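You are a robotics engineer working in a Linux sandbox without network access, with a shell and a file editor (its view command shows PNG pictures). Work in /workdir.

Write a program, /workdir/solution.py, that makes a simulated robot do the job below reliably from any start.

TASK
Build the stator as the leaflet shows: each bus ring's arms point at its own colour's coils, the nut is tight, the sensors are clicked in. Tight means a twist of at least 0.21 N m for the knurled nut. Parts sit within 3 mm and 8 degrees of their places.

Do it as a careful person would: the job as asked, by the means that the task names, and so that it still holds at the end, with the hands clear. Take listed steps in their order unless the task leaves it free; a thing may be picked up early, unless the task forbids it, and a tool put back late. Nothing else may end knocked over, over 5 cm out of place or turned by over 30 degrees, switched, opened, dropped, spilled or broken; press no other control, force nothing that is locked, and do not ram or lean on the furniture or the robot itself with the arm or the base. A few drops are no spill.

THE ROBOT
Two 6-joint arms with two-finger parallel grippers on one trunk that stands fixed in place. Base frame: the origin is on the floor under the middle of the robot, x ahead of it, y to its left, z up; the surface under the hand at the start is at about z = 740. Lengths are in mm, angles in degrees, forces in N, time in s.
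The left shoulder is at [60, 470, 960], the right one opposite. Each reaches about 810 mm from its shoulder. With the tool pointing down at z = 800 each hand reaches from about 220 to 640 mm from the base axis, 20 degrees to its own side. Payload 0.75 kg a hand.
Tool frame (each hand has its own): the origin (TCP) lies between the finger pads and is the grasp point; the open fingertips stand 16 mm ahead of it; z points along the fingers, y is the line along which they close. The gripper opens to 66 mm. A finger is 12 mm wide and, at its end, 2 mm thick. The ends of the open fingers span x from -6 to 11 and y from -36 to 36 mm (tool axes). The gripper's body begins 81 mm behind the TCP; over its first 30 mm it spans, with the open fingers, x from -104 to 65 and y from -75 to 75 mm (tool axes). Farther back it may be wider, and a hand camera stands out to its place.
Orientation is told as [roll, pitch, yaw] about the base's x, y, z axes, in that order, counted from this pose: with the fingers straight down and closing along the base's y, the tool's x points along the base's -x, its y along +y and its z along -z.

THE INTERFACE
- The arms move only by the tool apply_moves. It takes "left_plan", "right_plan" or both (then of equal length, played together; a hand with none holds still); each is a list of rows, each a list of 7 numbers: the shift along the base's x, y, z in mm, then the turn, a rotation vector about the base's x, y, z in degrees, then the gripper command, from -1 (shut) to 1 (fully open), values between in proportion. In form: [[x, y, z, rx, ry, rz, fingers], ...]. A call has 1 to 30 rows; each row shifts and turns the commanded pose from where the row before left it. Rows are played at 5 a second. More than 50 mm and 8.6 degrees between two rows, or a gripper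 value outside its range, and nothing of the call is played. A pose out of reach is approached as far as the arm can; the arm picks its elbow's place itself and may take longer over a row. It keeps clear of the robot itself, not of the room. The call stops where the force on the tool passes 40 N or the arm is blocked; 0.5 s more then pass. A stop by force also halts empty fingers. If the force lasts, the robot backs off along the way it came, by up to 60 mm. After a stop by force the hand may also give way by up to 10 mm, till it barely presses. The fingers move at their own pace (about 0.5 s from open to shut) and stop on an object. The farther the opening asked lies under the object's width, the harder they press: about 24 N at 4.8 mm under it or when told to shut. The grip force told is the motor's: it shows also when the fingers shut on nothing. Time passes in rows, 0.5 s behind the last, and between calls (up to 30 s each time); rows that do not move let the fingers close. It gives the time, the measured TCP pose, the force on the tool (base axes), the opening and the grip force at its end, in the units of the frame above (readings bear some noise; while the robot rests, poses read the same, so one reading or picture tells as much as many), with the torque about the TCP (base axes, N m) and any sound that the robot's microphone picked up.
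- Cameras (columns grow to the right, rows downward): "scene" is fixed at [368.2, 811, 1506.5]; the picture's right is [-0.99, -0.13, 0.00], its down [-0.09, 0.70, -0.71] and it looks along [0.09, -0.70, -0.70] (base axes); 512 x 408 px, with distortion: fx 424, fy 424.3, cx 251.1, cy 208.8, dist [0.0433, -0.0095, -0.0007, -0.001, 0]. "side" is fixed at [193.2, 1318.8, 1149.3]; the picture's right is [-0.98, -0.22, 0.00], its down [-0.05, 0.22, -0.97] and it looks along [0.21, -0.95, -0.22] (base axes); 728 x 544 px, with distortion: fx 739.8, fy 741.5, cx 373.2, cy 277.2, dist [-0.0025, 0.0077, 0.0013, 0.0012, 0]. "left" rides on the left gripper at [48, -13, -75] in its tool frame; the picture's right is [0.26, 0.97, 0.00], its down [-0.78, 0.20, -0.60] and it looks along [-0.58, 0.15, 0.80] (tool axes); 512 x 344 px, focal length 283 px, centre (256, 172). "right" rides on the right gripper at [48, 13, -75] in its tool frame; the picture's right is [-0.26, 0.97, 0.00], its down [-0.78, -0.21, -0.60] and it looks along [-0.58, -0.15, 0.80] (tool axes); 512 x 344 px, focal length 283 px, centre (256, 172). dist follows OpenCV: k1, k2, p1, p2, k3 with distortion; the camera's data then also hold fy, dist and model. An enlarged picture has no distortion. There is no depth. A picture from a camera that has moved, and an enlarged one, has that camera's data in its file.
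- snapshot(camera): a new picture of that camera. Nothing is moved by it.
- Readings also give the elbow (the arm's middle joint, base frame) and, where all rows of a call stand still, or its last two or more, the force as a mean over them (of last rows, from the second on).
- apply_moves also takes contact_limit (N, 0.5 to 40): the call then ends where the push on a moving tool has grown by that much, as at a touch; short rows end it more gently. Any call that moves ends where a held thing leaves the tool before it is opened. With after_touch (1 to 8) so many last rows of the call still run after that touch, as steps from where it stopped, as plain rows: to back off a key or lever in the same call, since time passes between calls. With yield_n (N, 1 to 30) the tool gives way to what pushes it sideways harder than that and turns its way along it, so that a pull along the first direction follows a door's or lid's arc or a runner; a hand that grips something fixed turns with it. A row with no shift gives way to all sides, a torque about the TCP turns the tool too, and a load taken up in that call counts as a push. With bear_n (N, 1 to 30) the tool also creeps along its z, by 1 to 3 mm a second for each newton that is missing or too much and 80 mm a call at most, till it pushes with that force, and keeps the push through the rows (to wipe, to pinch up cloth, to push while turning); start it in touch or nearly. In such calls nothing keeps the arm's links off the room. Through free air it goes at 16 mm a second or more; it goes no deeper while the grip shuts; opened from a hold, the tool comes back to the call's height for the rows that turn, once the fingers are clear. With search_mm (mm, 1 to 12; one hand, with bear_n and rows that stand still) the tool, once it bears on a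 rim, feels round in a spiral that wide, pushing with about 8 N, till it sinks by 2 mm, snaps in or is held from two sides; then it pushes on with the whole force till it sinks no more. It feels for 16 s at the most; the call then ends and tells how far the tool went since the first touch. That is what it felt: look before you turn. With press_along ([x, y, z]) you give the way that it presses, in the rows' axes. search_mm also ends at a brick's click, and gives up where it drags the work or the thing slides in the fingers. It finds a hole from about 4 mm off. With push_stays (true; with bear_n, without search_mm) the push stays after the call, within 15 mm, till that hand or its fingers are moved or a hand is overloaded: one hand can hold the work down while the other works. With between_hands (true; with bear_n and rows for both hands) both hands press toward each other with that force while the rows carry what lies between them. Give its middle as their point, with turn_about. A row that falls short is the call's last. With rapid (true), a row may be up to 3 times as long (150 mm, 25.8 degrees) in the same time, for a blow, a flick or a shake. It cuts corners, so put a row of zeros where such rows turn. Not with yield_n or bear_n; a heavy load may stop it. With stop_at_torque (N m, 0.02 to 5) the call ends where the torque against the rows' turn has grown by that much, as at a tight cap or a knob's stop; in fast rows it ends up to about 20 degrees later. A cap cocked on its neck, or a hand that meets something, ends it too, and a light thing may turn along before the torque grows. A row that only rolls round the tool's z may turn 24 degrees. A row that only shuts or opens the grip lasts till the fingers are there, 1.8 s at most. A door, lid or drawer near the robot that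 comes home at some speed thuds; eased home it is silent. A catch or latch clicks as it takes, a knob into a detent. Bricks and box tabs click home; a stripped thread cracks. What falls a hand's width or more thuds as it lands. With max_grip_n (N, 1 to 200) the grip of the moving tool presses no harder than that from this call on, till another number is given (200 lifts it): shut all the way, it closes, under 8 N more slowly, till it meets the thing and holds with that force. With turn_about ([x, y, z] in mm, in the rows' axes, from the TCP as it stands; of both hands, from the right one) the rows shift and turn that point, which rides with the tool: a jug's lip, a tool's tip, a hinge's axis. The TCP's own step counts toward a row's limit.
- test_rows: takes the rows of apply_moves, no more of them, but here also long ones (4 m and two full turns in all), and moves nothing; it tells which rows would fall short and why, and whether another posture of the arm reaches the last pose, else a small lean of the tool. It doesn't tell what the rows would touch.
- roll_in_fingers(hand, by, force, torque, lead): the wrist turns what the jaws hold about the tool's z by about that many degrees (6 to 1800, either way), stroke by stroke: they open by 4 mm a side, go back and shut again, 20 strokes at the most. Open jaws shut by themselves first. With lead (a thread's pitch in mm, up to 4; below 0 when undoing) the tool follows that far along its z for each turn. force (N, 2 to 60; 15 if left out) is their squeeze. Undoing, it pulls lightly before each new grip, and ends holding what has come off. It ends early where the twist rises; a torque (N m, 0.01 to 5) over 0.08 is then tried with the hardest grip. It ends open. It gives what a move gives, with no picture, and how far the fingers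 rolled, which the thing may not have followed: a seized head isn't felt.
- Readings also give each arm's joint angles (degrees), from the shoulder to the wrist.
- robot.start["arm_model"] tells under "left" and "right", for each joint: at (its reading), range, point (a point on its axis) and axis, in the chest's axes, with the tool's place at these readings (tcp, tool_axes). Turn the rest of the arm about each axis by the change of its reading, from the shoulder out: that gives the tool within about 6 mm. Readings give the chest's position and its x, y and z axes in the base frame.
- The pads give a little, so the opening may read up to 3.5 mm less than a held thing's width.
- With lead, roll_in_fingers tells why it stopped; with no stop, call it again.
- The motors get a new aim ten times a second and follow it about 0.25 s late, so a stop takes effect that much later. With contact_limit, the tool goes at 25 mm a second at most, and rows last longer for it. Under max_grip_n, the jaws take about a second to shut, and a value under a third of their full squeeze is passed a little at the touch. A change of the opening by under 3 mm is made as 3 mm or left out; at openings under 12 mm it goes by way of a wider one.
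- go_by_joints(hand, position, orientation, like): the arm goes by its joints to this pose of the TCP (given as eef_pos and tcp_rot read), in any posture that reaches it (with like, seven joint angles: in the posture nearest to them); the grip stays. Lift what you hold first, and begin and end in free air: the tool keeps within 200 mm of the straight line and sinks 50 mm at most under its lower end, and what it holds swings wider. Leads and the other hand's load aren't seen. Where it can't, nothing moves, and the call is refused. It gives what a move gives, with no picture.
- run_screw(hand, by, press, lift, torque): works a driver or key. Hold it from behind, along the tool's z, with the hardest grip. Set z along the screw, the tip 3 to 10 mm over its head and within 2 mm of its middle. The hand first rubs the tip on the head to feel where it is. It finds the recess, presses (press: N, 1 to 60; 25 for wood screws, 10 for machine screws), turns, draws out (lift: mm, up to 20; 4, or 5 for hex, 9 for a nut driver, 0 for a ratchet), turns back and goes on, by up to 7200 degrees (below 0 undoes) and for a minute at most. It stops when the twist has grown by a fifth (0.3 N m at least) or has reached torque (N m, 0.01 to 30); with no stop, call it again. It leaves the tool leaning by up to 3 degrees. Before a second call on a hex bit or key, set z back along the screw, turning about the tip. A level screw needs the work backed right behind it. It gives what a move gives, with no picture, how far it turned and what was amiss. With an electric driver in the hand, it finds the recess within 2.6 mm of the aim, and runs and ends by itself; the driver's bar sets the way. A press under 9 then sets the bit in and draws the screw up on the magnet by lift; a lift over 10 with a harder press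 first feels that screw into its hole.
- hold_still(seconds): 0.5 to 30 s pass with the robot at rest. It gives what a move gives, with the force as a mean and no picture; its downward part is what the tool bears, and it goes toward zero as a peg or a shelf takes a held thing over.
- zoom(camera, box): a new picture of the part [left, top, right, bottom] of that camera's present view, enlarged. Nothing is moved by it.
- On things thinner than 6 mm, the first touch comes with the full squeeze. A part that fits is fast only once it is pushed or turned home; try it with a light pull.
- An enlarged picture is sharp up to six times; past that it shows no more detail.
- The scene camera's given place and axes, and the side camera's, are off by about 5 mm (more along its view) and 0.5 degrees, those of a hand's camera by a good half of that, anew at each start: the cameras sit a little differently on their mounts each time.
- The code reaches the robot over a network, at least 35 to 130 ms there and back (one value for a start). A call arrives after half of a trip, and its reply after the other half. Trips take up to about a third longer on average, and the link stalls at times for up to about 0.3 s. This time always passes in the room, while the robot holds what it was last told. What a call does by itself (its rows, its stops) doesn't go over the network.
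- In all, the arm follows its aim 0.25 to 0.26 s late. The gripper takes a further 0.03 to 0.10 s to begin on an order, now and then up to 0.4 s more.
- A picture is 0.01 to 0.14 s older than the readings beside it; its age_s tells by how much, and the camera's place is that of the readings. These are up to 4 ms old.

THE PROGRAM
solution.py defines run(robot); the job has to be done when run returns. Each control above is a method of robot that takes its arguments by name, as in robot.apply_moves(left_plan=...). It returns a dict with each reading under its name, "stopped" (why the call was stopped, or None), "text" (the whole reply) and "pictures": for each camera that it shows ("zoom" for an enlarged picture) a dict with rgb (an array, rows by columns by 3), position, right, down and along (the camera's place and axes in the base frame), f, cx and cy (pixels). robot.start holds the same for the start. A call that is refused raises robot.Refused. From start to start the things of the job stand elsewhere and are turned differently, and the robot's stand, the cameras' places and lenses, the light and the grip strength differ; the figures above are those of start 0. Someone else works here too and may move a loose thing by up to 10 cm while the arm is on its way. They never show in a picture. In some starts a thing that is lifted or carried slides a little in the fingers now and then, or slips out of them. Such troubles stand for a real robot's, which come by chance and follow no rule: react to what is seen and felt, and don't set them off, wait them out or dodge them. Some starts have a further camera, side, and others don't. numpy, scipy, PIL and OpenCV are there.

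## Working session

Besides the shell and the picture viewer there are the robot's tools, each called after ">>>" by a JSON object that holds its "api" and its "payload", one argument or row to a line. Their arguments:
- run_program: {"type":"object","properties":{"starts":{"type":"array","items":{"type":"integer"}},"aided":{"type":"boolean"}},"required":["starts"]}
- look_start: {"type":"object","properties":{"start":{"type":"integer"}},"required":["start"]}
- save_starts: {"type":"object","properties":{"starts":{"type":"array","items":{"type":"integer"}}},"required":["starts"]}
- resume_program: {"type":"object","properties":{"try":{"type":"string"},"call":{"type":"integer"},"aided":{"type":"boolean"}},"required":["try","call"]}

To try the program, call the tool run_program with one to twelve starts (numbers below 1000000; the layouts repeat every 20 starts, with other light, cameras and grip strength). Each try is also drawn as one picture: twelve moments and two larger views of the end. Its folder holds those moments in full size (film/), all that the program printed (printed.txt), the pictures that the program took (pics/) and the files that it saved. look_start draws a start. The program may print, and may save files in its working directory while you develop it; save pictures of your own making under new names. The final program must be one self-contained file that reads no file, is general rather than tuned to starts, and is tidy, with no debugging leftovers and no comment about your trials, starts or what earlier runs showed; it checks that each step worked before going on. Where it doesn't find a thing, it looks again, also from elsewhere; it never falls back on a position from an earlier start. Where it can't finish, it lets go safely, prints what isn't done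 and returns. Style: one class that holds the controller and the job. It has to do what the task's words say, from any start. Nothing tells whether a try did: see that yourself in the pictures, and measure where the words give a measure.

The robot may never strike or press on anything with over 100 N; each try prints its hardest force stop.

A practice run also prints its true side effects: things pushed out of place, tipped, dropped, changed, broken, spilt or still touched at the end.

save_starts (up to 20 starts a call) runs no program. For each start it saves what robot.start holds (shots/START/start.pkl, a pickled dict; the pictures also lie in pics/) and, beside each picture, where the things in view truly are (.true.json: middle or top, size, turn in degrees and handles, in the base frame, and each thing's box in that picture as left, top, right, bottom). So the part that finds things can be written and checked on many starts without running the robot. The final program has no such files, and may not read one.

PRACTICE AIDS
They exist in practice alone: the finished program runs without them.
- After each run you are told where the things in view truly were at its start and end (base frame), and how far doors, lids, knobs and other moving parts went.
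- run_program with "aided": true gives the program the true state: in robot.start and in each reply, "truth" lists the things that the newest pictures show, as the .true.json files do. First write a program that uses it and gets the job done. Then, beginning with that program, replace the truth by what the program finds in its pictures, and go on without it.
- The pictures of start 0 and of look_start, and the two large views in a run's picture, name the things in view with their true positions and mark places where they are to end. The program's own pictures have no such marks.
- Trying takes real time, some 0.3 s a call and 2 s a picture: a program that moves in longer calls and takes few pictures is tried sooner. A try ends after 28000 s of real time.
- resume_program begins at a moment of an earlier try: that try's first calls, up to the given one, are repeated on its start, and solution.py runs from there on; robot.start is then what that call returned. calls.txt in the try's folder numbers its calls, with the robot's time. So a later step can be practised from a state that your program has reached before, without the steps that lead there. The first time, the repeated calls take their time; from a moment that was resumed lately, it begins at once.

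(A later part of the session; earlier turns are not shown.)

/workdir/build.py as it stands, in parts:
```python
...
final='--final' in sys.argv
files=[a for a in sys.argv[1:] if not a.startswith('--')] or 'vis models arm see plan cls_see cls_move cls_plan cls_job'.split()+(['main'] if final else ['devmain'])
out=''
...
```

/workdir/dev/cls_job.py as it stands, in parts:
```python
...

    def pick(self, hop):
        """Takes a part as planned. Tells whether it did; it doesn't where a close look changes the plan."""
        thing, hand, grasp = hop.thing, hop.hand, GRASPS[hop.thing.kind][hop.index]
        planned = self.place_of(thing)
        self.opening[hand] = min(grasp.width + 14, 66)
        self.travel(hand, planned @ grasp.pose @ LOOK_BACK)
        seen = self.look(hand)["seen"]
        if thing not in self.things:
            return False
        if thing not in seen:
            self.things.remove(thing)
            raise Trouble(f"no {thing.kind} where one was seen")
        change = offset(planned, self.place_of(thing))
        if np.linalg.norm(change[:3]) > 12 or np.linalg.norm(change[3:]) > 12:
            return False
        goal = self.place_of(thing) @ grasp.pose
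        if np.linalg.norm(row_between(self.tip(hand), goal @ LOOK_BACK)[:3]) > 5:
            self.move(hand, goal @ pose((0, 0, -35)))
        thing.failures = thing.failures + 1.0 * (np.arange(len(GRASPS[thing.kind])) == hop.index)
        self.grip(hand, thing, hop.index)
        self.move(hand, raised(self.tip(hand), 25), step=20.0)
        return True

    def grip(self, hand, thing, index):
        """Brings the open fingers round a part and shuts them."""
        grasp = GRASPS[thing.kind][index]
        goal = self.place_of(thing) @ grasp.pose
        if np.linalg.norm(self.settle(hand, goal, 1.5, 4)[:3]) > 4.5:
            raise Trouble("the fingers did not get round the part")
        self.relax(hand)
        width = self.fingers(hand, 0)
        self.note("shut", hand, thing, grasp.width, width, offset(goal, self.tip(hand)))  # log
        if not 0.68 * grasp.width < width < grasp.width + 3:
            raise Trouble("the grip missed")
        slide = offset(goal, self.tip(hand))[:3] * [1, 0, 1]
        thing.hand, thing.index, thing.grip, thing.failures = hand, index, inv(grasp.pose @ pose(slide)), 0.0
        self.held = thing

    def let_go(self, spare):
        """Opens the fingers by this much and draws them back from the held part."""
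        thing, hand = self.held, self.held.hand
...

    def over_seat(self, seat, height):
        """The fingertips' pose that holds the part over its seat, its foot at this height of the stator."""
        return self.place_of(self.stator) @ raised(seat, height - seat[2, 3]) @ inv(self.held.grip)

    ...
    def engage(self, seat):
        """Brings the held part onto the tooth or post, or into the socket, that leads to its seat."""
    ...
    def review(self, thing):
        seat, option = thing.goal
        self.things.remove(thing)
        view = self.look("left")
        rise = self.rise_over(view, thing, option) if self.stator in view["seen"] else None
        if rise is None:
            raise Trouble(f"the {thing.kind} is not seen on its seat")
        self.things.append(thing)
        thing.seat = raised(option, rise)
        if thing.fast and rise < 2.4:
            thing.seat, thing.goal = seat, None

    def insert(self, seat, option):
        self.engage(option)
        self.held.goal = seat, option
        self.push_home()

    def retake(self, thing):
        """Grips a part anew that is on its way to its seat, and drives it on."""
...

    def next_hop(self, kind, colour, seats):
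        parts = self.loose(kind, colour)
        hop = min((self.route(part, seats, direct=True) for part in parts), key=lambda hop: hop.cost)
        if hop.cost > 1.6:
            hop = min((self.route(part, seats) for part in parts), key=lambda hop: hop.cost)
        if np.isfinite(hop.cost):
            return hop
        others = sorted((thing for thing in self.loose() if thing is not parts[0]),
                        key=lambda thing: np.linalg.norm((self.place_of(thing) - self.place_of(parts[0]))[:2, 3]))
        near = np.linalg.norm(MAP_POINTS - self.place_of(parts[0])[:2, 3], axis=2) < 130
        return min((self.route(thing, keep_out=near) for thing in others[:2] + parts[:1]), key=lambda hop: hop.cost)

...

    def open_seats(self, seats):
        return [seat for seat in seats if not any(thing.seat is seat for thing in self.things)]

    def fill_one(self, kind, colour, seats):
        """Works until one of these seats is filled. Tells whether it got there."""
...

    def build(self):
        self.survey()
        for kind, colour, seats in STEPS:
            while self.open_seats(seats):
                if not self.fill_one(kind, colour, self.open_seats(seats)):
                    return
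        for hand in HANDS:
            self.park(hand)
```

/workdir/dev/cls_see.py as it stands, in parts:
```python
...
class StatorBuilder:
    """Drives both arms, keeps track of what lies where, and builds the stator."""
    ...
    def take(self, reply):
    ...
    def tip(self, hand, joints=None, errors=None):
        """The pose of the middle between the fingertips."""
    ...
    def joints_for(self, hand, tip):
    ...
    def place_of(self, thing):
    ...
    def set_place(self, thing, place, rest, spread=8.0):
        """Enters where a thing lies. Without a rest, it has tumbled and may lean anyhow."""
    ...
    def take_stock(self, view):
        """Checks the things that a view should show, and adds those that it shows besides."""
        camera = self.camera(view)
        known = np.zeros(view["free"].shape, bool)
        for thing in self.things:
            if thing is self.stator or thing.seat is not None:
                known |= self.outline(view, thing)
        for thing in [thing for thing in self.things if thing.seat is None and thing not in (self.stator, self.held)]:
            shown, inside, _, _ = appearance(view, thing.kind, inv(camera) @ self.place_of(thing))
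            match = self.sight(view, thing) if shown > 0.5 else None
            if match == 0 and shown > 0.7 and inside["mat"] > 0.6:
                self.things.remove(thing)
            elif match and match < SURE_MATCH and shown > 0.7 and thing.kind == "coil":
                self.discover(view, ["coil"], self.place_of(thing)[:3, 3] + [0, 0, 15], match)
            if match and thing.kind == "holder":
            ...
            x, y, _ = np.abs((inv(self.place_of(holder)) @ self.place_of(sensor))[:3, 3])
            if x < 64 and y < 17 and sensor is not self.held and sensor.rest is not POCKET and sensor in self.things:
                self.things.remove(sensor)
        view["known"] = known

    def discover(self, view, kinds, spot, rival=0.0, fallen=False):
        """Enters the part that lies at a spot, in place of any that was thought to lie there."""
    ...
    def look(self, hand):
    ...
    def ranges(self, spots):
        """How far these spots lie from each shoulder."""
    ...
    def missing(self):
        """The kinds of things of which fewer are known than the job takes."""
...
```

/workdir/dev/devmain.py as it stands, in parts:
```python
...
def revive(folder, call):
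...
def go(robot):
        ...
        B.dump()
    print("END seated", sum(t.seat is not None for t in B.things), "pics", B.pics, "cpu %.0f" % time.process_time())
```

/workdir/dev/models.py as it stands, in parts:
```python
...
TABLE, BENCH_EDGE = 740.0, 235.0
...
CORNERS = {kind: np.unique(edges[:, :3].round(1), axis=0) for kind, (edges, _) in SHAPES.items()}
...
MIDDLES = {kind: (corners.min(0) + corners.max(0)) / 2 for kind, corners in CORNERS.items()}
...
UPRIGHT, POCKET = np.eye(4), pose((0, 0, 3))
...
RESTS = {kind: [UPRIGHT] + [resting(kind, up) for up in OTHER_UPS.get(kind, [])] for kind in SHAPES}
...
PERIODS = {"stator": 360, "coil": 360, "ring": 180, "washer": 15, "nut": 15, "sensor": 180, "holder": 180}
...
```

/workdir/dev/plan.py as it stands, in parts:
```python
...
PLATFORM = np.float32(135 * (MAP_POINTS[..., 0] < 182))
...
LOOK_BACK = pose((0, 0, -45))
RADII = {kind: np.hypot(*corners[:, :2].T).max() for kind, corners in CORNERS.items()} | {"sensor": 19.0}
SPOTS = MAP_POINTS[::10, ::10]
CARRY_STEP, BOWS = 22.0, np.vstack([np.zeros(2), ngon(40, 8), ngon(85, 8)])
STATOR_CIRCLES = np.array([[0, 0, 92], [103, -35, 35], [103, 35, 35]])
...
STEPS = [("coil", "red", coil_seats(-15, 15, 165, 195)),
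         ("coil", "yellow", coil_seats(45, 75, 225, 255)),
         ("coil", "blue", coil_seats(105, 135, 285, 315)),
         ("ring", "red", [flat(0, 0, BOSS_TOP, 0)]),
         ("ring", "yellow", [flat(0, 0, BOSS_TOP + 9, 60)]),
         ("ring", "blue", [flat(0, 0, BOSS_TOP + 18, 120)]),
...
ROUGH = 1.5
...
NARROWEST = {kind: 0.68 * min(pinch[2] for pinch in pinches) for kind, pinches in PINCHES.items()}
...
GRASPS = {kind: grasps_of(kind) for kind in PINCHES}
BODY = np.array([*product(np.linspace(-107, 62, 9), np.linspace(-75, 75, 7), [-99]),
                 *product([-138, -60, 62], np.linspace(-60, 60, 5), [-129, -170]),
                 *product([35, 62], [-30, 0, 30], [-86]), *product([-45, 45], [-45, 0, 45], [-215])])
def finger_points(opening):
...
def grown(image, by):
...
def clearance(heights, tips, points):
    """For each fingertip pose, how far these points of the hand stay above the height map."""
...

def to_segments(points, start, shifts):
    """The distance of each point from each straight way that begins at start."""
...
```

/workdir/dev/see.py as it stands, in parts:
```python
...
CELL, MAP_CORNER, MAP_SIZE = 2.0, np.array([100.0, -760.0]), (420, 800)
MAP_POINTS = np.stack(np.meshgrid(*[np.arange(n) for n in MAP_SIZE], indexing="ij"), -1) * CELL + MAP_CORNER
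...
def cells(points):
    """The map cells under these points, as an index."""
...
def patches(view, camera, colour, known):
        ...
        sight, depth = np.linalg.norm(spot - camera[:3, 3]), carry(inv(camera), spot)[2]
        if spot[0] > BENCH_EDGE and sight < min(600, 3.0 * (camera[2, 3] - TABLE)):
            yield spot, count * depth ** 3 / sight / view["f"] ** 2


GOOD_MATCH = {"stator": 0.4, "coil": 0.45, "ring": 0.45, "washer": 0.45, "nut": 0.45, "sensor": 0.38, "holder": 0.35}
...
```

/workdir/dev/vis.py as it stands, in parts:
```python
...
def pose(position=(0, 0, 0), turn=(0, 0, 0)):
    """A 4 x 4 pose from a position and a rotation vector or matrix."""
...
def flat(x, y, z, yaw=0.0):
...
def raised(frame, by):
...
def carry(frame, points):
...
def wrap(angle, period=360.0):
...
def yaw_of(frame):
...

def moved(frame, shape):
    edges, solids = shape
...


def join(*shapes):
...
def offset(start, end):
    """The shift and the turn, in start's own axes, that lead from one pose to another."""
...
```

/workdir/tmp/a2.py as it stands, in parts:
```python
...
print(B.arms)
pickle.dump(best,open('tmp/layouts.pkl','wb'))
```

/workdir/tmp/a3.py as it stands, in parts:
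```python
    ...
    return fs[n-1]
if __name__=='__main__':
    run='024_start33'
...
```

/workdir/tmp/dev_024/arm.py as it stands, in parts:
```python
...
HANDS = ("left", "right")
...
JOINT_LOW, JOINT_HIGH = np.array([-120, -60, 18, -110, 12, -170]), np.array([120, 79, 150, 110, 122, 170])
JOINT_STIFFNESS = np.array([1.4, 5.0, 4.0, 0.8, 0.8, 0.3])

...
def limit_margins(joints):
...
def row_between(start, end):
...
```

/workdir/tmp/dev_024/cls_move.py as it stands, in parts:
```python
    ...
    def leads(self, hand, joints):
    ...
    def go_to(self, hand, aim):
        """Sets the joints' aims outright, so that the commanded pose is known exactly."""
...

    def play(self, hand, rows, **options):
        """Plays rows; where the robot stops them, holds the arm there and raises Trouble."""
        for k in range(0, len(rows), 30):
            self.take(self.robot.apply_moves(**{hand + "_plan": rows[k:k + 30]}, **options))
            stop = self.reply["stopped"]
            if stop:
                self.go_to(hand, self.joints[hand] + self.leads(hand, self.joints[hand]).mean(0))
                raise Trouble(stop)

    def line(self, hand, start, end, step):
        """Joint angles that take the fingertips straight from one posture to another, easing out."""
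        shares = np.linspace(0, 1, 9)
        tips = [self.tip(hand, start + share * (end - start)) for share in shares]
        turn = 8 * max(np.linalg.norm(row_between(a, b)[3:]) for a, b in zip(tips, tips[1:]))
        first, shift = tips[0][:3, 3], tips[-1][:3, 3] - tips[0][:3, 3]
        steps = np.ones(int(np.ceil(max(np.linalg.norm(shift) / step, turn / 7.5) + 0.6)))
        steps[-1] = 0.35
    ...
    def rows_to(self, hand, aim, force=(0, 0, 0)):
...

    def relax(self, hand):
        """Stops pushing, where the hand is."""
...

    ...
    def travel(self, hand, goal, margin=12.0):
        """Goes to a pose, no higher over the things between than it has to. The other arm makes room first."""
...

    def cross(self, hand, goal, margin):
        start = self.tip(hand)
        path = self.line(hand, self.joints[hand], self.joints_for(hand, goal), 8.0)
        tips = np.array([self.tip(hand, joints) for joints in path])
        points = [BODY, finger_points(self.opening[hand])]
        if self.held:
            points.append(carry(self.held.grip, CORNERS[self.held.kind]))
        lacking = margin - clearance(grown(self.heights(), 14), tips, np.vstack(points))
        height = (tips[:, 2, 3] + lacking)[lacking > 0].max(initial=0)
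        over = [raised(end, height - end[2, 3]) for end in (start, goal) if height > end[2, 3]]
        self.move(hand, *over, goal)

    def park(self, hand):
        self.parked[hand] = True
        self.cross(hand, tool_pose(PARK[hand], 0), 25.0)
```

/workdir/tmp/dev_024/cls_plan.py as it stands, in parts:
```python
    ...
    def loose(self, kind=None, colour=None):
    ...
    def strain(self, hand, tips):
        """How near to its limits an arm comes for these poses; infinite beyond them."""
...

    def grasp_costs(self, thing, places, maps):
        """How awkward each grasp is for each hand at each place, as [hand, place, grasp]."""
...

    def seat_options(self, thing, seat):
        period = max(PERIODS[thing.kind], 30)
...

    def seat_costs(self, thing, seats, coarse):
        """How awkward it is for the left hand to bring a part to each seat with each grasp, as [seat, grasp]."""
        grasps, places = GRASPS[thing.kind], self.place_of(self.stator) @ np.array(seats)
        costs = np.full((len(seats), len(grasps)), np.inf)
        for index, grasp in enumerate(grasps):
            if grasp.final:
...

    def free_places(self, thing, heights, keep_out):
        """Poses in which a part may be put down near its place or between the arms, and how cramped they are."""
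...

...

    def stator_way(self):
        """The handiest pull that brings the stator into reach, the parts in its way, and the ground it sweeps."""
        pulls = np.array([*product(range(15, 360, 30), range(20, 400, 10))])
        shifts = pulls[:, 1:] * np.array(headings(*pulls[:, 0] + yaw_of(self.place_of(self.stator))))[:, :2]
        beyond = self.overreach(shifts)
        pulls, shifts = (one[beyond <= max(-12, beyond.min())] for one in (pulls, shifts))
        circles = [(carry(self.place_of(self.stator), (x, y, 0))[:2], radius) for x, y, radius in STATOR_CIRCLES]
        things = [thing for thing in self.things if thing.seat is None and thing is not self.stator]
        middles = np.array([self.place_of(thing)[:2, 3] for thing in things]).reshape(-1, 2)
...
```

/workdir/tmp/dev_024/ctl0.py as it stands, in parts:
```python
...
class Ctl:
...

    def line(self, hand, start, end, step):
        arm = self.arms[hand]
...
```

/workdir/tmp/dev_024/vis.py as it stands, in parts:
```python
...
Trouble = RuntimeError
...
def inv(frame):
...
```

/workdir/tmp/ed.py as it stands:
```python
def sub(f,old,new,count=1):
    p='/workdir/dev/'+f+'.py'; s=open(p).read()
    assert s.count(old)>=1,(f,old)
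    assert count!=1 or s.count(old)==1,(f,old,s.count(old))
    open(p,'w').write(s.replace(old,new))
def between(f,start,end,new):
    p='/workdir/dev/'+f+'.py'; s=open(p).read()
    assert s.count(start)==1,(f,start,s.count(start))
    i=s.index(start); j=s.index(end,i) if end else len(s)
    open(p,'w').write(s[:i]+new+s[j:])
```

```bash
cd /workdir && cat > tmp/e2.py <<'E'
from ed import *
sub('see','3.0 * (camera','2.6 * (camera')
sub('cls_see','''            if x < 64 and y < 17 and sensor is not self.held and sensor.rest is not POCKET and sensor in self.things:
''','''            astray = sensor is not self.held and sensor.rest is not POCKET and not sensor.tumbled
            if x < 64 and y < 17 and astray and sensor in self.things:
''')
# ---- moving
between('cls_move','    def play','    def line','''    def play(self, hand, rows, **options):
        """Plays rows; where the robot stops them, holds the arm there and raises Trouble."""
        for k in range(0, len(rows), 30):
            try:
                self.take(self.robot.apply_moves(**{hand + "_plan": rows[k:k + 30]}, **options))
                stop = self.reply["stopped"] or (self.lost_hold() and "the part has left the fingers")
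            except self.robot.Refused as refusal:
                stop = str(refusal)
            if stop:
                self.go_to(hand, self.joints[hand] + self.leads(hand, self.joints[hand]).mean(0))
                raise Trouble(stop)

    def lost_hold(self):
        return self.held is not None and self.reply[self.held.hand + "_opening"] < 0.8 * NARROWEST[self.held.kind]

''')
between('cls_move','    def move','    def relax','''    def follow(self, hand, path, force=(0, 0, 0)):
        """Plays a path of joint angles, leading each joint against sag and friction. Gives each joint's last step."""
        reached, run, rows = self.joints[hand], np.zeros(6), []
        for joints in path:
            change, (back, on) = joints - reached, self.leads(hand, joints)
            moving = np.abs(change) > 0.03
            run, reached = np.where(moving, change, run), np.where(moving, joints, reached)
            rows += self.rows_to(hand, np.where(moving, joints + np.where(change > 0, on, back), self.aim[hand]), force)
        self.play(hand, rows)
        return run

    def move(self, hand, *goals, via=(), step=44.0, learn=np.inf, force=(0, 0, 0)):
        """Takes the fingertips through these poses, pushing with a force, and gives the miss as a shift and a turn.

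        The joints' leads learn from the miss; one over learn counts as a touch instead."""
        path = [self.joints[hand], *via]
        for goal in goals:
            path += self.line(hand, path[-1], self.joints_for(hand, goal).clip(JOINT_LOW, JOINT_HIGH), step)
        run = self.follow(hand, path[1:], force)
        miss = row_between(goals[-1], self.tip(hand))
        self.note("move", hand, miss, self.aim[hand] - self.joints[hand], run, self.leads(hand, path[-1]), learn, len(path) - 1)  # log
        if np.linalg.norm(miss[:3]) < learn:
            lag = (path[-1] - self.joints[hand]).clip(-1, 1) * (run != 0) * (np.abs(run) < 2.5)
            lag[1:3] *= 1.0 if path[-1][2] > STRETCHED else 0.3
            self.lead[hand] = (self.lead[hand] + lag * np.where([run < 0, run > 0], 0.45, 0.2)).clip(-1.1, 1.1)
        return miss

    def settle(self, hand, goal, within, tries):
        """Moves to a pose and corrects until the readings agree with it, asking less with each try."""
        for bound in within * (1 + 0.3 * np.arange(tries)):
            miss = self.move(hand, goal, step=15.0, learn=9.0)
            if np.linalg.norm(miss[:2]) < bound and abs(miss[2]) < max(bound, 1.5) and np.abs(miss[3:]).max() < 1.2 * bound:
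                break
        return miss

''')
sub('arm','JOINT_STIFFNESS =','STRETCHED = 32.0\nJOINT_STIFFNESS =')
between('cls_move','    def cross','    def park','''    def cross(self, hand, goal, margin):
        start, heights = self.tip(hand), grown(self.heights(), 14)
        path = [self.joints[hand]] + self.line(hand, self.joints[hand], self.joints_for(hand, goal), 8.0)
        tips = np.array([self.tip(hand, joints) for joints in path])
        points = np.vstack([BODY, finger_points(self.opening[hand])]) + [0, 0, 0]
        if self.held:
            points = np.vstack([points, carry(self.held.grip, CORNERS[self.held.kind])])
            open_mat = (grown(~self.bench, 40) == 0) & (heights < 27)
            ways = [low_way(tips, bow, heights - 0, open_mat, points, margin) for bow in BOWS]
            for _, way in sorted(ways, key=lambda one: one[0]):
                joints = self.joints_for(hand, way)
                if limit_margins(joints).min() > 0.5 and np.abs(joints - path).max() < 60:
                    rise = self.line(hand, path[0], joints[0], CARRY_STEP) if way[0, 2, 3] > start[2, 3] + 1 else []
                    return self.move(hand, goal, via=rise + evenly(way, joints), step=CARRY_STEP)
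        lacking = margin - clearance(heights, tips[1:], points)
        height = (tips[1:, 2, 3] + lacking)[lacking > 0].max(initial=0)
        over = [raised(end, height - end[2, 3]) for end in (start, goal) if height > end[2, 3]]
        self.move(hand, *over, goal, step=CARRY_STEP if self.held else 44.0)

''')
sub('cls_move',' + [0, 0, 0]',''); sub('cls_move','heights - 0','heights')
sub('plan','def to_segments','''def low_way(tips, bow, heights, open_mat, points, margin):
    """Bends a straight way sideways and lays it low over what is there. Gives the risk of a fall on it, and its poses."""
    tips, share = tips.copy(), np.linspace(0, 1, len(tips))[:, None]
    tips[:, :2, 3] += 4 * share * (1 - share) * bow
    tips[1:-1, 2, 3] = tips[[0, -1], 2, 3].min()
    needed = tips[:, 2, 3] + np.maximum(margin - clearance(heights, tips, points), 0)
    steps = np.r_[0, np.linalg.norm(np.diff(tips[:, :2, 3], axis=0), axis=1)]
    apart = np.abs(np.subtract.outer(np.cumsum(steps), np.cumsum(steps)))
    tips[:, 2, 3] = (needed - 1.2 * np.maximum(apart - CARRY_STEP, 0)).max(1)
    return steps @ (((tips[:, 2, 3] - TABLE) / 40) ** 2 + np.where(open_mat[cells(tips[:, :3, 3])], 1, 7)), tips


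def evenly(tips, joints):
    """The joint angles along a way, taken at an even pace."""
    rows = np.array([row_between(a, b) for a, b in zip(tips, tips[1:])]).reshape(-1, 2, 3)
    progress = np.r_[0, np.cumsum((np.linalg.norm(rows, axis=2) / [CARRY_STEP, 7.5]).max(1))]
    marks = np.linspace(0, progress[-1], int(progress[-1]) + 2)[1:]
    return list(np.array([np.interp(marks, progress, angles) for angles in joints.T]).T)


def to_segments''')

# ---- planning
between('cls_plan','    def grasp_costs','    def seat_options','''    def grasp_costs(self, grasps, places, heights):
        """How awkward each grasp is for each hand at each place, as [hand, place, grasp]."""
        fine, coarse = grown(heights, 4), grown(heights, 14)
        costs = np.full((2, len(places), len(grasps)), np.inf, np.float32)
        for index, grasp in enumerate(grasps):
            ups = places[:, 2, :3] @ grasp.pose[:3, :3]
            at = np.flatnonzero((ups[:, 2] < -0.45) & (np.abs(ups[:, 1]) < grasp.slant))
            if len(at):
                tips = places[at] @ grasp.pose
                strains = np.array([np.maximum(self.strain(hand, tips), self.strain(hand, tips @ LOOK_BACK)) for hand in HANDS])
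                reached = np.isfinite(strains).any(0)
                at, strains, tips = at[reached], strains[:, reached], tips[reached]
                fingers = finger_points(min(grasp.width + 14, 66))
                body = np.minimum(clearance(coarse, tips, BODY), clearance(coarse, tips @ LOOK_BACK, BODY))
                cost = grasp.cost + 1.5 * (1 + tips[:, 2, 2]) + 0.5 * (clearance(coarse, tips, fingers) < 0)
                cost += np.maximum(20 - body, 0) / 40
                costs[:, at, index] = np.where((body > 4) & (clearance(fine, tips, fingers) > 0.3), cost + strains, np.inf)
        return costs

''')
between('cls_plan','    def free_places','    def stator_way','''    def free_places(self, thing, heights, keep_out=False):
        """Poses in which a part may be put down near its place or between the arms, and how cramped they are."""
        free = self.bench & (heights < 1) & ~np.asarray(keep_out)
        room = CELL * cv2.distanceTransform(free.astype(np.uint8), cv2.DIST_L2, 5)[::10, ::10] - RADII[thing.kind]
        away = np.linalg.norm(SPOTS - self.place_of(thing)[:2, 3], axis=2)
        sparse = np.indices(away.shape).sum(0) % 2 == 0
        usable = (room > 10) & ((self.ranges(SPOTS).max(0) < 690) | (sparse & (away < 260))) & (away > 15)
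        rests = RESTS[thing.kind][:1 if self.place_of(thing)[2, 2] > 0.9 else 3 if thing.kind == "sensor" else 2]
        turned = [flat(0, 0, 0, yaw) @ rest for rest in rests
                  for yaw in range(0, max(PERIODS[thing.kind], 30) if rest[2, 2] > 0.9 else 360, 30)]
        places = np.array([pose((x, y, TABLE)) for x, y in SPOTS[usable]]).reshape(-1, 1, 4, 4) @ np.array(turned)
        cramped = np.maximum(35 - room[usable], 0) / 40 + away[usable] / 1500 + np.maximum(310 - SPOTS[usable, 0], 0) / 100
        return places.reshape(-1, 4, 4), np.repeat(cramped, len(turned))

    def route(self, thing, seats=None, keep_out=False, direct=False):
        """The first hop on the cheapest way of a part to one of these seats, or else to a handier place.

        A part that the left hand can't take upright as it lies gets there by way of places on the bench."""
        grasps, heights = GRASPS[thing.kind], self.heights(thing)
        now = self.grasp_costs(grasps, self.place_of(thing)[None], heights)[:, 0] + thing.failures
        finish = np.full(now.shape, np.inf)
        hop = SimpleNamespace(cost=np.inf, thing=thing, hand="left", index=0, place=None, seat=None)
        if seats:
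            options = [(seat, option) for seat in seats for option in self.seat_options(thing, seat)]
            at_seats = self.seat_costs(thing, [option for _, option in options])
            finish[0], hop.index = at_seats.min(0), np.argmin(now[0] + at_seats.min(0))
            hop.cost, hop.seat = now[0, hop.index] + finish[0, hop.index], options[np.argmin(at_seats[:, hop.index])]
        else:
            finish[0] = [0 if grasp.final else np.inf for grasp in grasps]
        places, cramped = self.free_places(thing, heights, keep_out)
        if direct or hop.cost < DETOUR or not len(places) or not np.isfinite(now).any():
            return hop
        costs, onward = self.grasp_costs(grasps, places, heights), finish
        for _ in range(4):
            ready = 1 + cramped + np.minimum((costs + onward[:, None]).min((0, 2)), np.inf if seats else 9)
            via = costs + ready[:, None]
            onward = np.minimum(finish, via.min(1))
        totals = now + via.min(1)
        if totals.min() < hop.cost:
            side, hop.index = np.unravel_index(np.argmin(totals), totals.shape)
            hop.cost, hop.hand, hop.seat, hop.place = totals.min(), HANDS[side], None, places[np.argmin(via[side, :, hop.index])]
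        return hop

    def shared_ground(self, spots, spare=0.0):
        """Which of these spots both hands can work on."""
        left, right = self.ranges(spots) - spare
        return (left < 580) & (right < 650) & (spots[..., 0] > BENCH_EDGE + 60 - spare)

    def stator_circles(self):
        return [(carry(self.place_of(self.stator), (x, y, 0))[:2], radius) for x, y, radius in STATOR_CIRCLES]

    def overreach(self, shifts):
        """Were the stator shifted so: by how much a seat would lie out of easy reach, or room to hand parts over lack."""
        shoulder, (_, upper, fore, *_) = self.arms["left"]
        seats = carry(self.place_of(self.stator), [seat[:3, 3] for *_, seats in STEPS for seat in seats])
        beyond = np.linalg.norm(seats[:, None, :2] + shifts - shoulder[:2], axis=2).max(0) - 0.965 * (upper + fore)
        shared = SPOTS[self.shared_ground(SPOTS)][:, None]
        room = np.min([np.linalg.norm(shared - middle - shifts, axis=2) - radius for middle, radius in self.stator_circles()], 0)
        return np.maximum(beyond, 48 - room.max(0))

''')
sub('cls_plan','''    def seat_costs(self, thing, seats, coarse):''','''    def seat_costs(self, thing, seats):''')
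sub('cls_plan','''        costs = np.full((len(seats), len(grasps)), np.inf)
''','''        costs, coarse = np.full((len(seats), len(grasps)), np.inf), grown(np.maximum(self.backdrop, PLATFORM), 14)
''')
sub('cls_plan','''        pulls = np.array([*product(range(15, 360, 30), range(20, 400, 10))])
''','''        taken = [yaw_of(thing.seat) for thing in self.things if thing.kind == "coil" and thing.seat is not None]
        teeth = [angle for angle in range(15, 360, 30) if all(abs(wrap(angle - other)) > 40 for other in taken)]
        if not teeth:
            raise Trouble("the stator stands out of reach")
        pulls = np.array([*product(teeth, range(20, 400, 10))])
''')
sub('cls_plan','''        circles = [(carry(self.place_of(self.stator), (x, y, 0))[:2], radius) for x, y, radius in STATOR_CIRCLES]
''','''        circles = self.stator_circles()
''')
sub('plan','CARRY_STEP, BOWS =','DETOUR = 1.6\nCARRY_STEP, BOWS =')

# ---- job
between('cls_job','    def pick','    def over_seat','''    def pick(self, hop):
        """Takes a part as planned. Tells whether it did; it doesn't where a close look changes the plan."""
        thing, hand, grasp = hop.thing, hop.hand, GRASPS[hop.thing.kind][hop.index]
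        planned, thing.match = self.place_of(thing), 0.0
        self.opening[hand] = min(grasp.width + 14, 66)
        self.travel(hand, planned @ grasp.pose @ LOOK_BACK)
        view = self.look(hand)
        if thing in self.things and thing.match < GOOD_MATCH[thing.kind] + 0.12:
            self.discover(view, [thing.kind], carry(self.place_of(thing), MIDDLES[thing.kind]), thing.match, fallen=True)
        if thing not in self.things or not thing.match:
            self.refuted.append(planned[:2, 3])
            self.look_again(thing, planned)
            return False
        change = offset(planned, self.place_of(thing))
        if np.linalg.norm(change[:3]) > 12 or np.linalg.norm(change[3:]) > 12:
            return False
        goal = self.place_of(thing) @ grasp.pose
        if np.linalg.norm(row_between(self.tip(hand), goal @ LOOK_BACK)[:3]) > 5:
            self.move(hand, goal @ pose((0, 0, -35)))
        thing.failures = thing.failures + 1.0 * (np.arange(len(GRASPS[thing.kind])) == hop.index)
        self.grip(hand, thing, hop.index)
        self.move(hand, raised(self.tip(hand), 25), step=20.0)
        return True

    def look_again(self, thing, place):
        """Forgets where a part was thought to lie, and seeks it."""
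        if thing in self.things:
            self.things.remove(thing)
        if (thing.kind, thing.colour) in self.missing():
            self.search(place[:2, 3])

    def grip(self, hand, thing, index):
        """Brings the open fingers round a part and shuts them."""
        grasp = GRASPS[thing.kind][index]
        goal = self.place_of(thing) @ grasp.pose
        if np.abs(self.settle(hand, goal, 1.5, 5)[:3]).max() > 4.5:
            raise Trouble("the fingers did not get round the part")
        self.relax(hand)
        width = self.fingers(hand, 0)
        self.note("shut", hand, thing, grasp.width, width, offset(goal, self.tip(hand)))  # log
        if not NARROWEST[thing.kind] < width < grasp.width + 3:
            raise Trouble("the grip missed")
        slide = offset(goal, self.tip(hand))[:3] * [1, 0, 1]
        thing.hand, thing.index, thing.grip, thing.failures = hand, index, inv(grasp.pose @ pose(slide)), 0.0
        self.held = thing

    def let_go(self, spare):
        """Opens the fingers by this much and gives the place of the part that they held."""
        thing, hand = self.held, self.held.hand
        self.relax(hand)
        place, self.held = self.place_of(thing), None
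        self.fingers(hand, self.reply[hand + "_opening"] + spare)
        return place

    def setting_costs(self, places, drop):
        """How awkward it is to let go of the held part, as it really sits in the fingers, so far over these places."""
        grasp = SimpleNamespace(pose=inv(self.held.grip), width=self.reply[self.held.hand + "_opening"], cost=0.0, slant=0.4)
        return self.grasp_costs([grasp], raised(places, drop), self.heights())[HANDS.index(self.held.hand), :, 0]

    def put_down(self, place, drop=5):
        """Lowers the held part until the bench takes it, and lets go."""
        thing, hand = self.held, self.held.hand
        self.travel(hand, raised(place, 25) @ inv(thing.grip))
        seen = thing in self.look(hand)["seen"]
        if clearance(grown(self.heights(), 3), place[None], CORNERS[thing.kind])[0] < -2:
            raise Trouble("the place is taken")
        if not np.isfinite(self.setting_costs(place[None], drop + 2)[0]):
            raise Trouble("the part has shifted in the fingers")
        self.settle(hand, raised(place, drop) @ inv(thing.grip), 3.0, 2)
        for depth in (1, 5):
            miss = self.move(hand, raised(place, -depth) @ inv(thing.grip), step=4.0, learn=0, force=(0, 0, -3))
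            self.note("down", thing, depth, miss)  # log
            if miss[2] > -0.5:
                break
        if miss[2] - depth > drop + 4:
            raise Trouble("the part does not get down to the bench")
        thing.goal, rest = None, max(RESTS[thing.kind], key=lambda rest: rest[2, :3] @ place[2, :3])
        self.set_place(thing, self.let_go(14), rest, 3.0)
        self.move(hand, self.tip(hand) @ LOOK_BACK, step=20.0)
        if not seen or miss[2] - depth > 5 or GRASPS[thing.kind][thing.index].cost >= ROUGH:
            self.look_again(thing, place)

    def put_aside(self):
        """Puts the held part down on the nearest free place."""
        places, cramped = self.free_places(self.held, self.heights())
        for drop in (5, 12):
            costs = self.setting_costs(places, drop - 2) + cramped
            if np.isfinite(costs).any():
                return self.put_down(places[np.argmin(costs)], drop)
        raise Trouble("there is no room to put the part down")

''')
between('cls_job','    def next_hop','    def open_seats','''    def make_room(self, things, keep_out):
        """The handiest hop that takes one of these parts off this ground, and off the ground between the arms."""
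        for ground in (keep_out | self.shared_ground(MAP_POINTS, 35), keep_out):
            hops = [self.route(thing, keep_out=ground) for thing in things if ground[cells(self.place_of(thing)[:2, 3])] or ground is keep_out]
        return hops

    def next_hop(self, kind, colour, seats):
        """The next hop of a part toward one of these seats, or else of another that is in its way."""
        parts = self.loose(kind, colour)
        hop = cheapest(self.route(part, seats, direct=True) for part in parts)
        if hop.cost > DETOUR:
            hop = cheapest(self.route(part, seats) for part in parts)
        if np.isfinite(hop.cost):
            return hop
        near = np.linalg.norm(MAP_POINTS - self.place_of(hop.thing)[:2, 3], axis=2) < 120
        needed = near | self.shared_ground(MAP_POINTS, 35)
        others = [thing for thing in self.loose() if thing not in parts and needed[cells(self.place_of(thing)[:2, 3])]]
        return cheapest([hop] + [self.route(thing, keep_out=needed) for thing in others])

    def clearing_hop(self, in_the_way, swept):
        """The next hop that clears the stator's way, if possible not onto the ground between the arms."""
        hop = cheapest(self.route(thing, keep_out=swept | self.shared_ground(MAP_POINTS, 35)) for thing in in_the_way)
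        return hop if np.isfinite(hop.cost) else cheapest(self.route(thing, keep_out=swept) for thing in in_the_way)

    def advance(self, kind, colour, seats):
        """Does the next thing that it takes to fill one of these seats."""
        if self.held:
            return self.put_aside()
        for thing in self.things:
            if thing.goal:
                return self.retake(thing)
        if not self.stator or not self.loose(kind, colour):
            self.search(self.tip(self.working_hand())[:2, 3])
            if not self.stator or not self.loose(kind, colour):
                raise Trouble(f"no {kind if self.stator else 'stator'} is found")
        begun = any(thing.seat is not None for thing in self.things)
        if self.overreach(np.zeros((1, 2)))[0] > (12 if begun else 0):
            pull, in_the_way, swept = self.stator_way()
            self.note("way", pull, in_the_way)  # log
            if not in_the_way:
                return self.slide_stator(*pull)
            hop = self.clearing_hop(in_the_way, swept)
        else:
            hop = self.next_hop(kind, colour, seats)
        self.note("hop", hop)  # log
        if not np.isfinite(hop.cost):
            self.look_again(hop.thing, self.place_of(hop.thing))
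            raise Trouble(f"there is no way to take the {hop.thing.kind}")
        if self.pick(hop):
            self.insert(*hop.seat) if hop.seat else self.put_down(hop.place)

    def working_hand(self):
        return HANDS[self.parked["left"]]

    def recover(self):
        """Backs the working hand off, and looks round it. A part lost right over its seat may have landed on it."""
        hand, lost = self.working_hand(), self.held if self.lost_hold() else None
        if lost:
            self.held = None
            self.things.remove(lost)
        if not self.held:
            self.fingers(hand, max(self.opening[hand], self.reply[hand + "_opening"] + 8))
        self.move(hand, raised(self.tip(hand), 45), step=20.0)
        if lost and lost.goal and np.linalg.norm((self.tip(hand) - self.place_of(self.stator) @ lost.goal[0])[:2, 3]) < 20:
            with suppress(Trouble):
                lost.fast = False
                return self.review(lost)
        if not self.held:
            self.search(self.tip(hand)[:2, 3])

''')
between('cls_job','    def make_room','    def next_hop','')
sub('plan','def to_segments','''def cheapest(hops):
    return min(hops, key=lambda hop: hop.cost)


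def to_segments''')
sub('cls_job','''        seat, option = thing.goal
        self.things.remove(thing)
''','''        """Looks how far a part has got on its way to its seat."""
        seat, option = thing.goal
        self.things = [other for other in self.things if other is not thing]
''')
sub('cls_job','''        self.engage(option)
        self.held.goal = seat, option
''','''        self.held.goal, self.held.drives = (seat, option), 0
        self.engage(option)
''')
between('cls_job','    def build','','''    def assemble(self):
        """Goes through the leaflet's steps, as far as they can be done."""
        self.survey()
        for kind, colour, seats in STEPS:
            while self.open_seats(seats):
                if not self.fill_one(kind, colour, self.open_seats(seats)):
                    return

    def withdraw(self):
        """Sets down whatever is still held, and takes both hands clear."""
        hand = self.working_hand()
        with suppress(Trouble):
            if self.held:
                self.put_aside()
        with suppress(Trouble):
            if self.held:
                below = clearance(self.heights(), self.place_of(self.held)[None], CORNERS[self.held.kind])[0]
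                self.move(hand, raised(self.tip(hand), 2 - below), step=8.0, learn=0)
        self.held = None
        for hand in (hand, HANDS[hand == "left"]):
            with suppress(Trouble):
                self.fingers(hand, self.reply[hand + "_opening"] + 8)
                self.park(hand)

    def build(self):
        with suppress(Trouble):
            self.assemble()
        self.withdraw()
        undone = [f"{len(self.open_seats(seats))} x {colour or ''} {kind}".replace("  ", " ")
                  for kind, colour, seats in STEPS if self.open_seats(seats)]
        print("Not fitted: " + ", ".join(undone) if undone else "The stator is built.")
''')
E
cd tmp && python3 e2.py && cd .. && python3 build.py --tmp && cat > tmp/simplan.py <<'E'
from mapv import *
import sys,time
class Sim(Dev):
    def note(self,what,*a):
        if what=='hop':
            h=a[0]; tip=self.place_of(h.thing)@GRASPS[h.thing.kind][h.index].pose; g=GRASPS[h.thing.kind][h.index]
            self.hops.append('%s%s %s %.1f w%d t%d%s'%((h.thing.colour or ' ')[0],h.thing.kind[:4],h.hand[0],h.cost,g.width,np.degrees(np.arccos(-tip[2,2].clip(-1,1))),'' if h.place is None else ' >%d,%d'%tuple(h.place[:2,3])))
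        if what=='trouble': self.hops.append('TROUBLE '+str(a[0]))
    def advance(self,*a): return StatorBuilder.advance(self,*a)
    def pick(self,hop): self.cur=hop.thing; return True
    def put_down(self,place,drop=5):
        t=self.cur; self.set_place(t,place,max(RESTS[t.kind],key=lambda r:r[2,:3]@place[2,:3]))
    def insert(self,seat,option): self.cur.seat=seat
    def slide_stator(self,angle,distance):
        S=self.place_of(self.stator); self.set_place(self.stator,pose((S@flat(0,0,0,angle))[:3,0]*distance)@S,UPRIGHT); self.hops.append('DRAG %d,%d to %s'%(angle,distance,self.place_of(self.stator)[:2,3].round()))
    def search(self,m): pass
    def recover(self): pass
    def survey(self): pass
    def look_again(self,t,p): pass
def load(run,call):
    B=revive(run,call); B.__class__=Sim; B.hops=[]
    for t in B.things:
        if t.kind=='sensor' and t.rest is not POCKET:
            p=B.place_of(t); r=max(RESTS['sensor'],key=lambda r:r[2,:3]@p[2,:3]); B.set_place(t,p,r)
    mat=cv2.morphologyEx((B.mat_votes>0.7).astype(np.uint8),cv2.MORPH_OPEN,np.ones((5,5))); mat[(B.heights()>0)&(PLATFORM==0)]=1
    B.bench=(cv2.morphologyEx(mat,cv2.MORPH_CLOSE,np.ones((40,40)))>0)&(B.backdrop==0)
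    return B
if __name__=='__main__':
    best=pickle.load(open('tmp/layouts.pkl','rb'))
    for l in map(int,sys.argv[1:]):
        B=load(*best[l]); t0=time.time(); B.assemble()
        odd=[h for h in B.hops if 'DRAG' in h or 'TROUBLE' in h or 'sens' in h or float(h[6:].split()[1])>2]
        tr=[h for h in odd if 'TROUBLE' in h]
        print(l,'seated',sum(t.seat is not None for t in B.things),'hops',len(B.hops),'cpu %.0f'%(time.time()-t0),' | '.join([h for h in odd if 'TROUBLE' not in h][:16]+tr[:1]),flush=True)
E
(OMP_NUM_THREADS=1 python3 tmp/simplan.py 8 9 17 13 1 2 4 0 3 5 > tmp/s1.txt 2>&1 & OMP_NUM_THREADS=1 python3 tmp/simplan.py 6 7 10 11 12 14 15 16 18 19 > tmp/s2.txt 2>&1; wait); cat tmp/s1.txt tmp/s2.txt
```

```text
Traceback (most recent call last):
  File "/workdir/tmp/simplan.py", line 32, in <module>
    odd=[h for h in B.hops if 'DRAG' in h or 'TROUBLE' in h or 'sens' in h or float(h[6:].split()[1])>2]
                                                                              ~~~~~^^^^^^^^^^^^^^^^^^
ValueError: could not convert string to float: 'w32'
Traceback (most recent call last):
  File "/workdir/tmp/simplan.py", line 32, in <module>
    odd=[h for h in B.hops if 'DRAG' in h or 'TROUBLE' in h or 'sens' in h or float(h[6:].split()[1])>2]
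                                                                              ~~~~~^^^^^^^^^^^^^^^^^^
ValueError: could not convert string to float: 'w32'
```

```bash
cd /workdir && sed -i "s/float(h\[6:\].split()\[1\])>2/float(h.split()[2])>2/" tmp/simplan.py && (OMP_NUM_THREADS=1 python3 tmp/simplan.py 8 9 17 13 1 2 4 0 3 5 > tmp/s1.txt 2>&1 & OMP_NUM_THREADS=1 python3 tmp/simplan.py 6 7 10 11 12 14 15 16 18 19 > tmp/s2.txt 2>&1; wait); cat tmp/s1.txt tmp/s2.txt
```

```text
Still running in the background as job /tmp/bash_jobs.1000/53c7f5a2e991 (pid 5389).
```

```bash
cd /workdir && cat tmp/s1.txt tmp/s2.txt
```

```text
8 seated 20 hops 39 cpu 115 ycoil r 10.1 w42 t0 >400,-120 | ycoil r 12.1 w44 t19 >460,-80 | DRAG 315,120 to [428. 132.] |  sens r 2.1 w15 t29 >360,-20 |  sens l 0.0 w15 t0 |  sens r 2.2 w15 t29 >360,-20 |  sens l 0.0 w15 t0 |  sens r 3.3 w15 t10 >640,-363 |  sens r 2.2 w15 t29 >360,-20 |  sens l 0.0 w15 t0
9 seated 20 hops 36 cpu 125 DRAG 15,80 to [454. 147.] |  sens r 4.1 w33 t10 >628,-334 |  sens r 2.2 w15 t29 >380,0 |  sens l 0.0 w15 t0 |  sens r 4.2 w33 t20 >674,-328 |  sens r 2.2 w15 t29 >380,0 |  sens l 0.0 w15 t0 |  sens r 8.4 w37 t40 >656,-220 |  sens r 2.2 w15 t29 >380,0 |  sens l 0.0 w15 t0
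17 seated 19 hops 35 cpu 65  sens r 2.1 w15 t29 >380,0 |  sens l 0.0 w15 t0 |  sens r 8.4 w37 t40 >634,-208 |  sens r 2.1 w15 t29 >440,40 |  sens l 0.0 w15 t0 | TROUBLE no sensor is found
13 seated 18 hops 37 cpu 30  sens r 2.2 w15 t50 >460,60 |  sens l 0.0 w15 t0 |  sens l inf w15 t37 |  sens l inf w15 t37 |  sens l inf w15 t37 |  sens l inf w15 t37 |  sens l inf w15 t37 |  sens l inf w15 t37 |  sens l inf w15 t37 | TROUBLE there is no way to take the sensor
1 seated 20 hops 35 cpu 164  sens r 3.0 w15 t0 >400,-43 |  sens r 2.0 w15 t29 >360,-20 |  sens l 0.0 w15 t0 |  sens r 3.1 w15 t0 >403,-280 |  sens r 2.1 w15 t29 >320,-40 |  sens l 0.0 w15 t0 |  sens r 4.4 w33 t30 >608,-205 |  sens r 2.1 w15 t29 >380,0 |  sens l 0.0 w15 t0
6 seated 20 hops 36 cpu 101 DRAG 315,100 to [397. 101.] |  sens r 2.1 w15 t29 >320,-40 |  sens l 0.0 w15 t0 |  sens r 2.7 w15 t29 >320,-40 |  sens l 0.0 w15 t0 |  sens r 3.5 w15 t19 >600,-403 |  sens r 2.2 w15 t29 >320,-40 |  sens l 0.0 w15 t0
7 seated 19 hops 39 cpu 30 ycoil r 10.4 w42 t0 >320,-180 | DRAG 345,90 to [398. 100.] |  nut r 3.3 w32 t40 >640,-300 |  sens r 1.2 w15 t0 >340,-40 |  sens l 0.0 w15 t0 |  sens r 1.2 w15 t0 >340,-40 |  sens l 0.0 w15 t0 | TROUBLE no sensor is found
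10 seated 20 hops 32 cpu 116 DRAG 345,70 to [457. 155.] |  sens r 2.2 w15 t29 >380,0 |  sens l 0.0 w15 t0 |  sens r 3.1 w15 t0 >403,-280 |  sens r 2.1 w15 t29 >320,-40 |  sens l 0.0 w15 t0 |  sens r 3.8 w15 t29 >471,-125 |  sens r 2.0 w15 t29 >360,-20 |  sens l 0.0 w15 t0
11 seated 20 hops 36 cpu 109 DRAG 315,130 to [436. 139.] |  sens r 2.2 w15 t29 >360,-20 |  sens l 0.0 w15 t0 |  sens r 2.3 w15 t29 >380,0 |  sens l 0.0 w15 t0 |  sens r 4.1 w15 t10 >628,-454 |  sens r 2.3 w15 t29 >360,-20 |  sens l 0.0 w15 t0
12 seated 20 hops 36 cpu 89 ycoil r 10.4 w42 t0 >300,-240 | DRAG 315,110 to [414. 114.] |  wash r 3.3 w48 t40 >500,-120 |  sens r 2.1 w15 t29 >360,-20 |  sens l 0.0 w15 t0 |  sens r 2.2 w15 t29 >320,-40 |  sens l 0.0 w15 t0 |  sens r 2.3 w15 t29 >360,-20 |  sens l 0.0 w15 t0
14 seated 20 hops 39 cpu 137 ycoil r 10.5 w42 t19 >320,-160 | bring l 10.9 w52 t19 >700,360 | DRAG 315,170 to [466. 174.] |  sens r 2.2 w15 t29 >340,-40 |  sens l 0.0 w15 t0 |  sens r 2.2 w15 t29 >340,-40 |  sens l 0.0 w15 t0 |  sens r 3.4 w15 t19 >548,-214 |  sens r 2.1 w15 t29 >400,0 |  sens l 0.0 w15 t0
```

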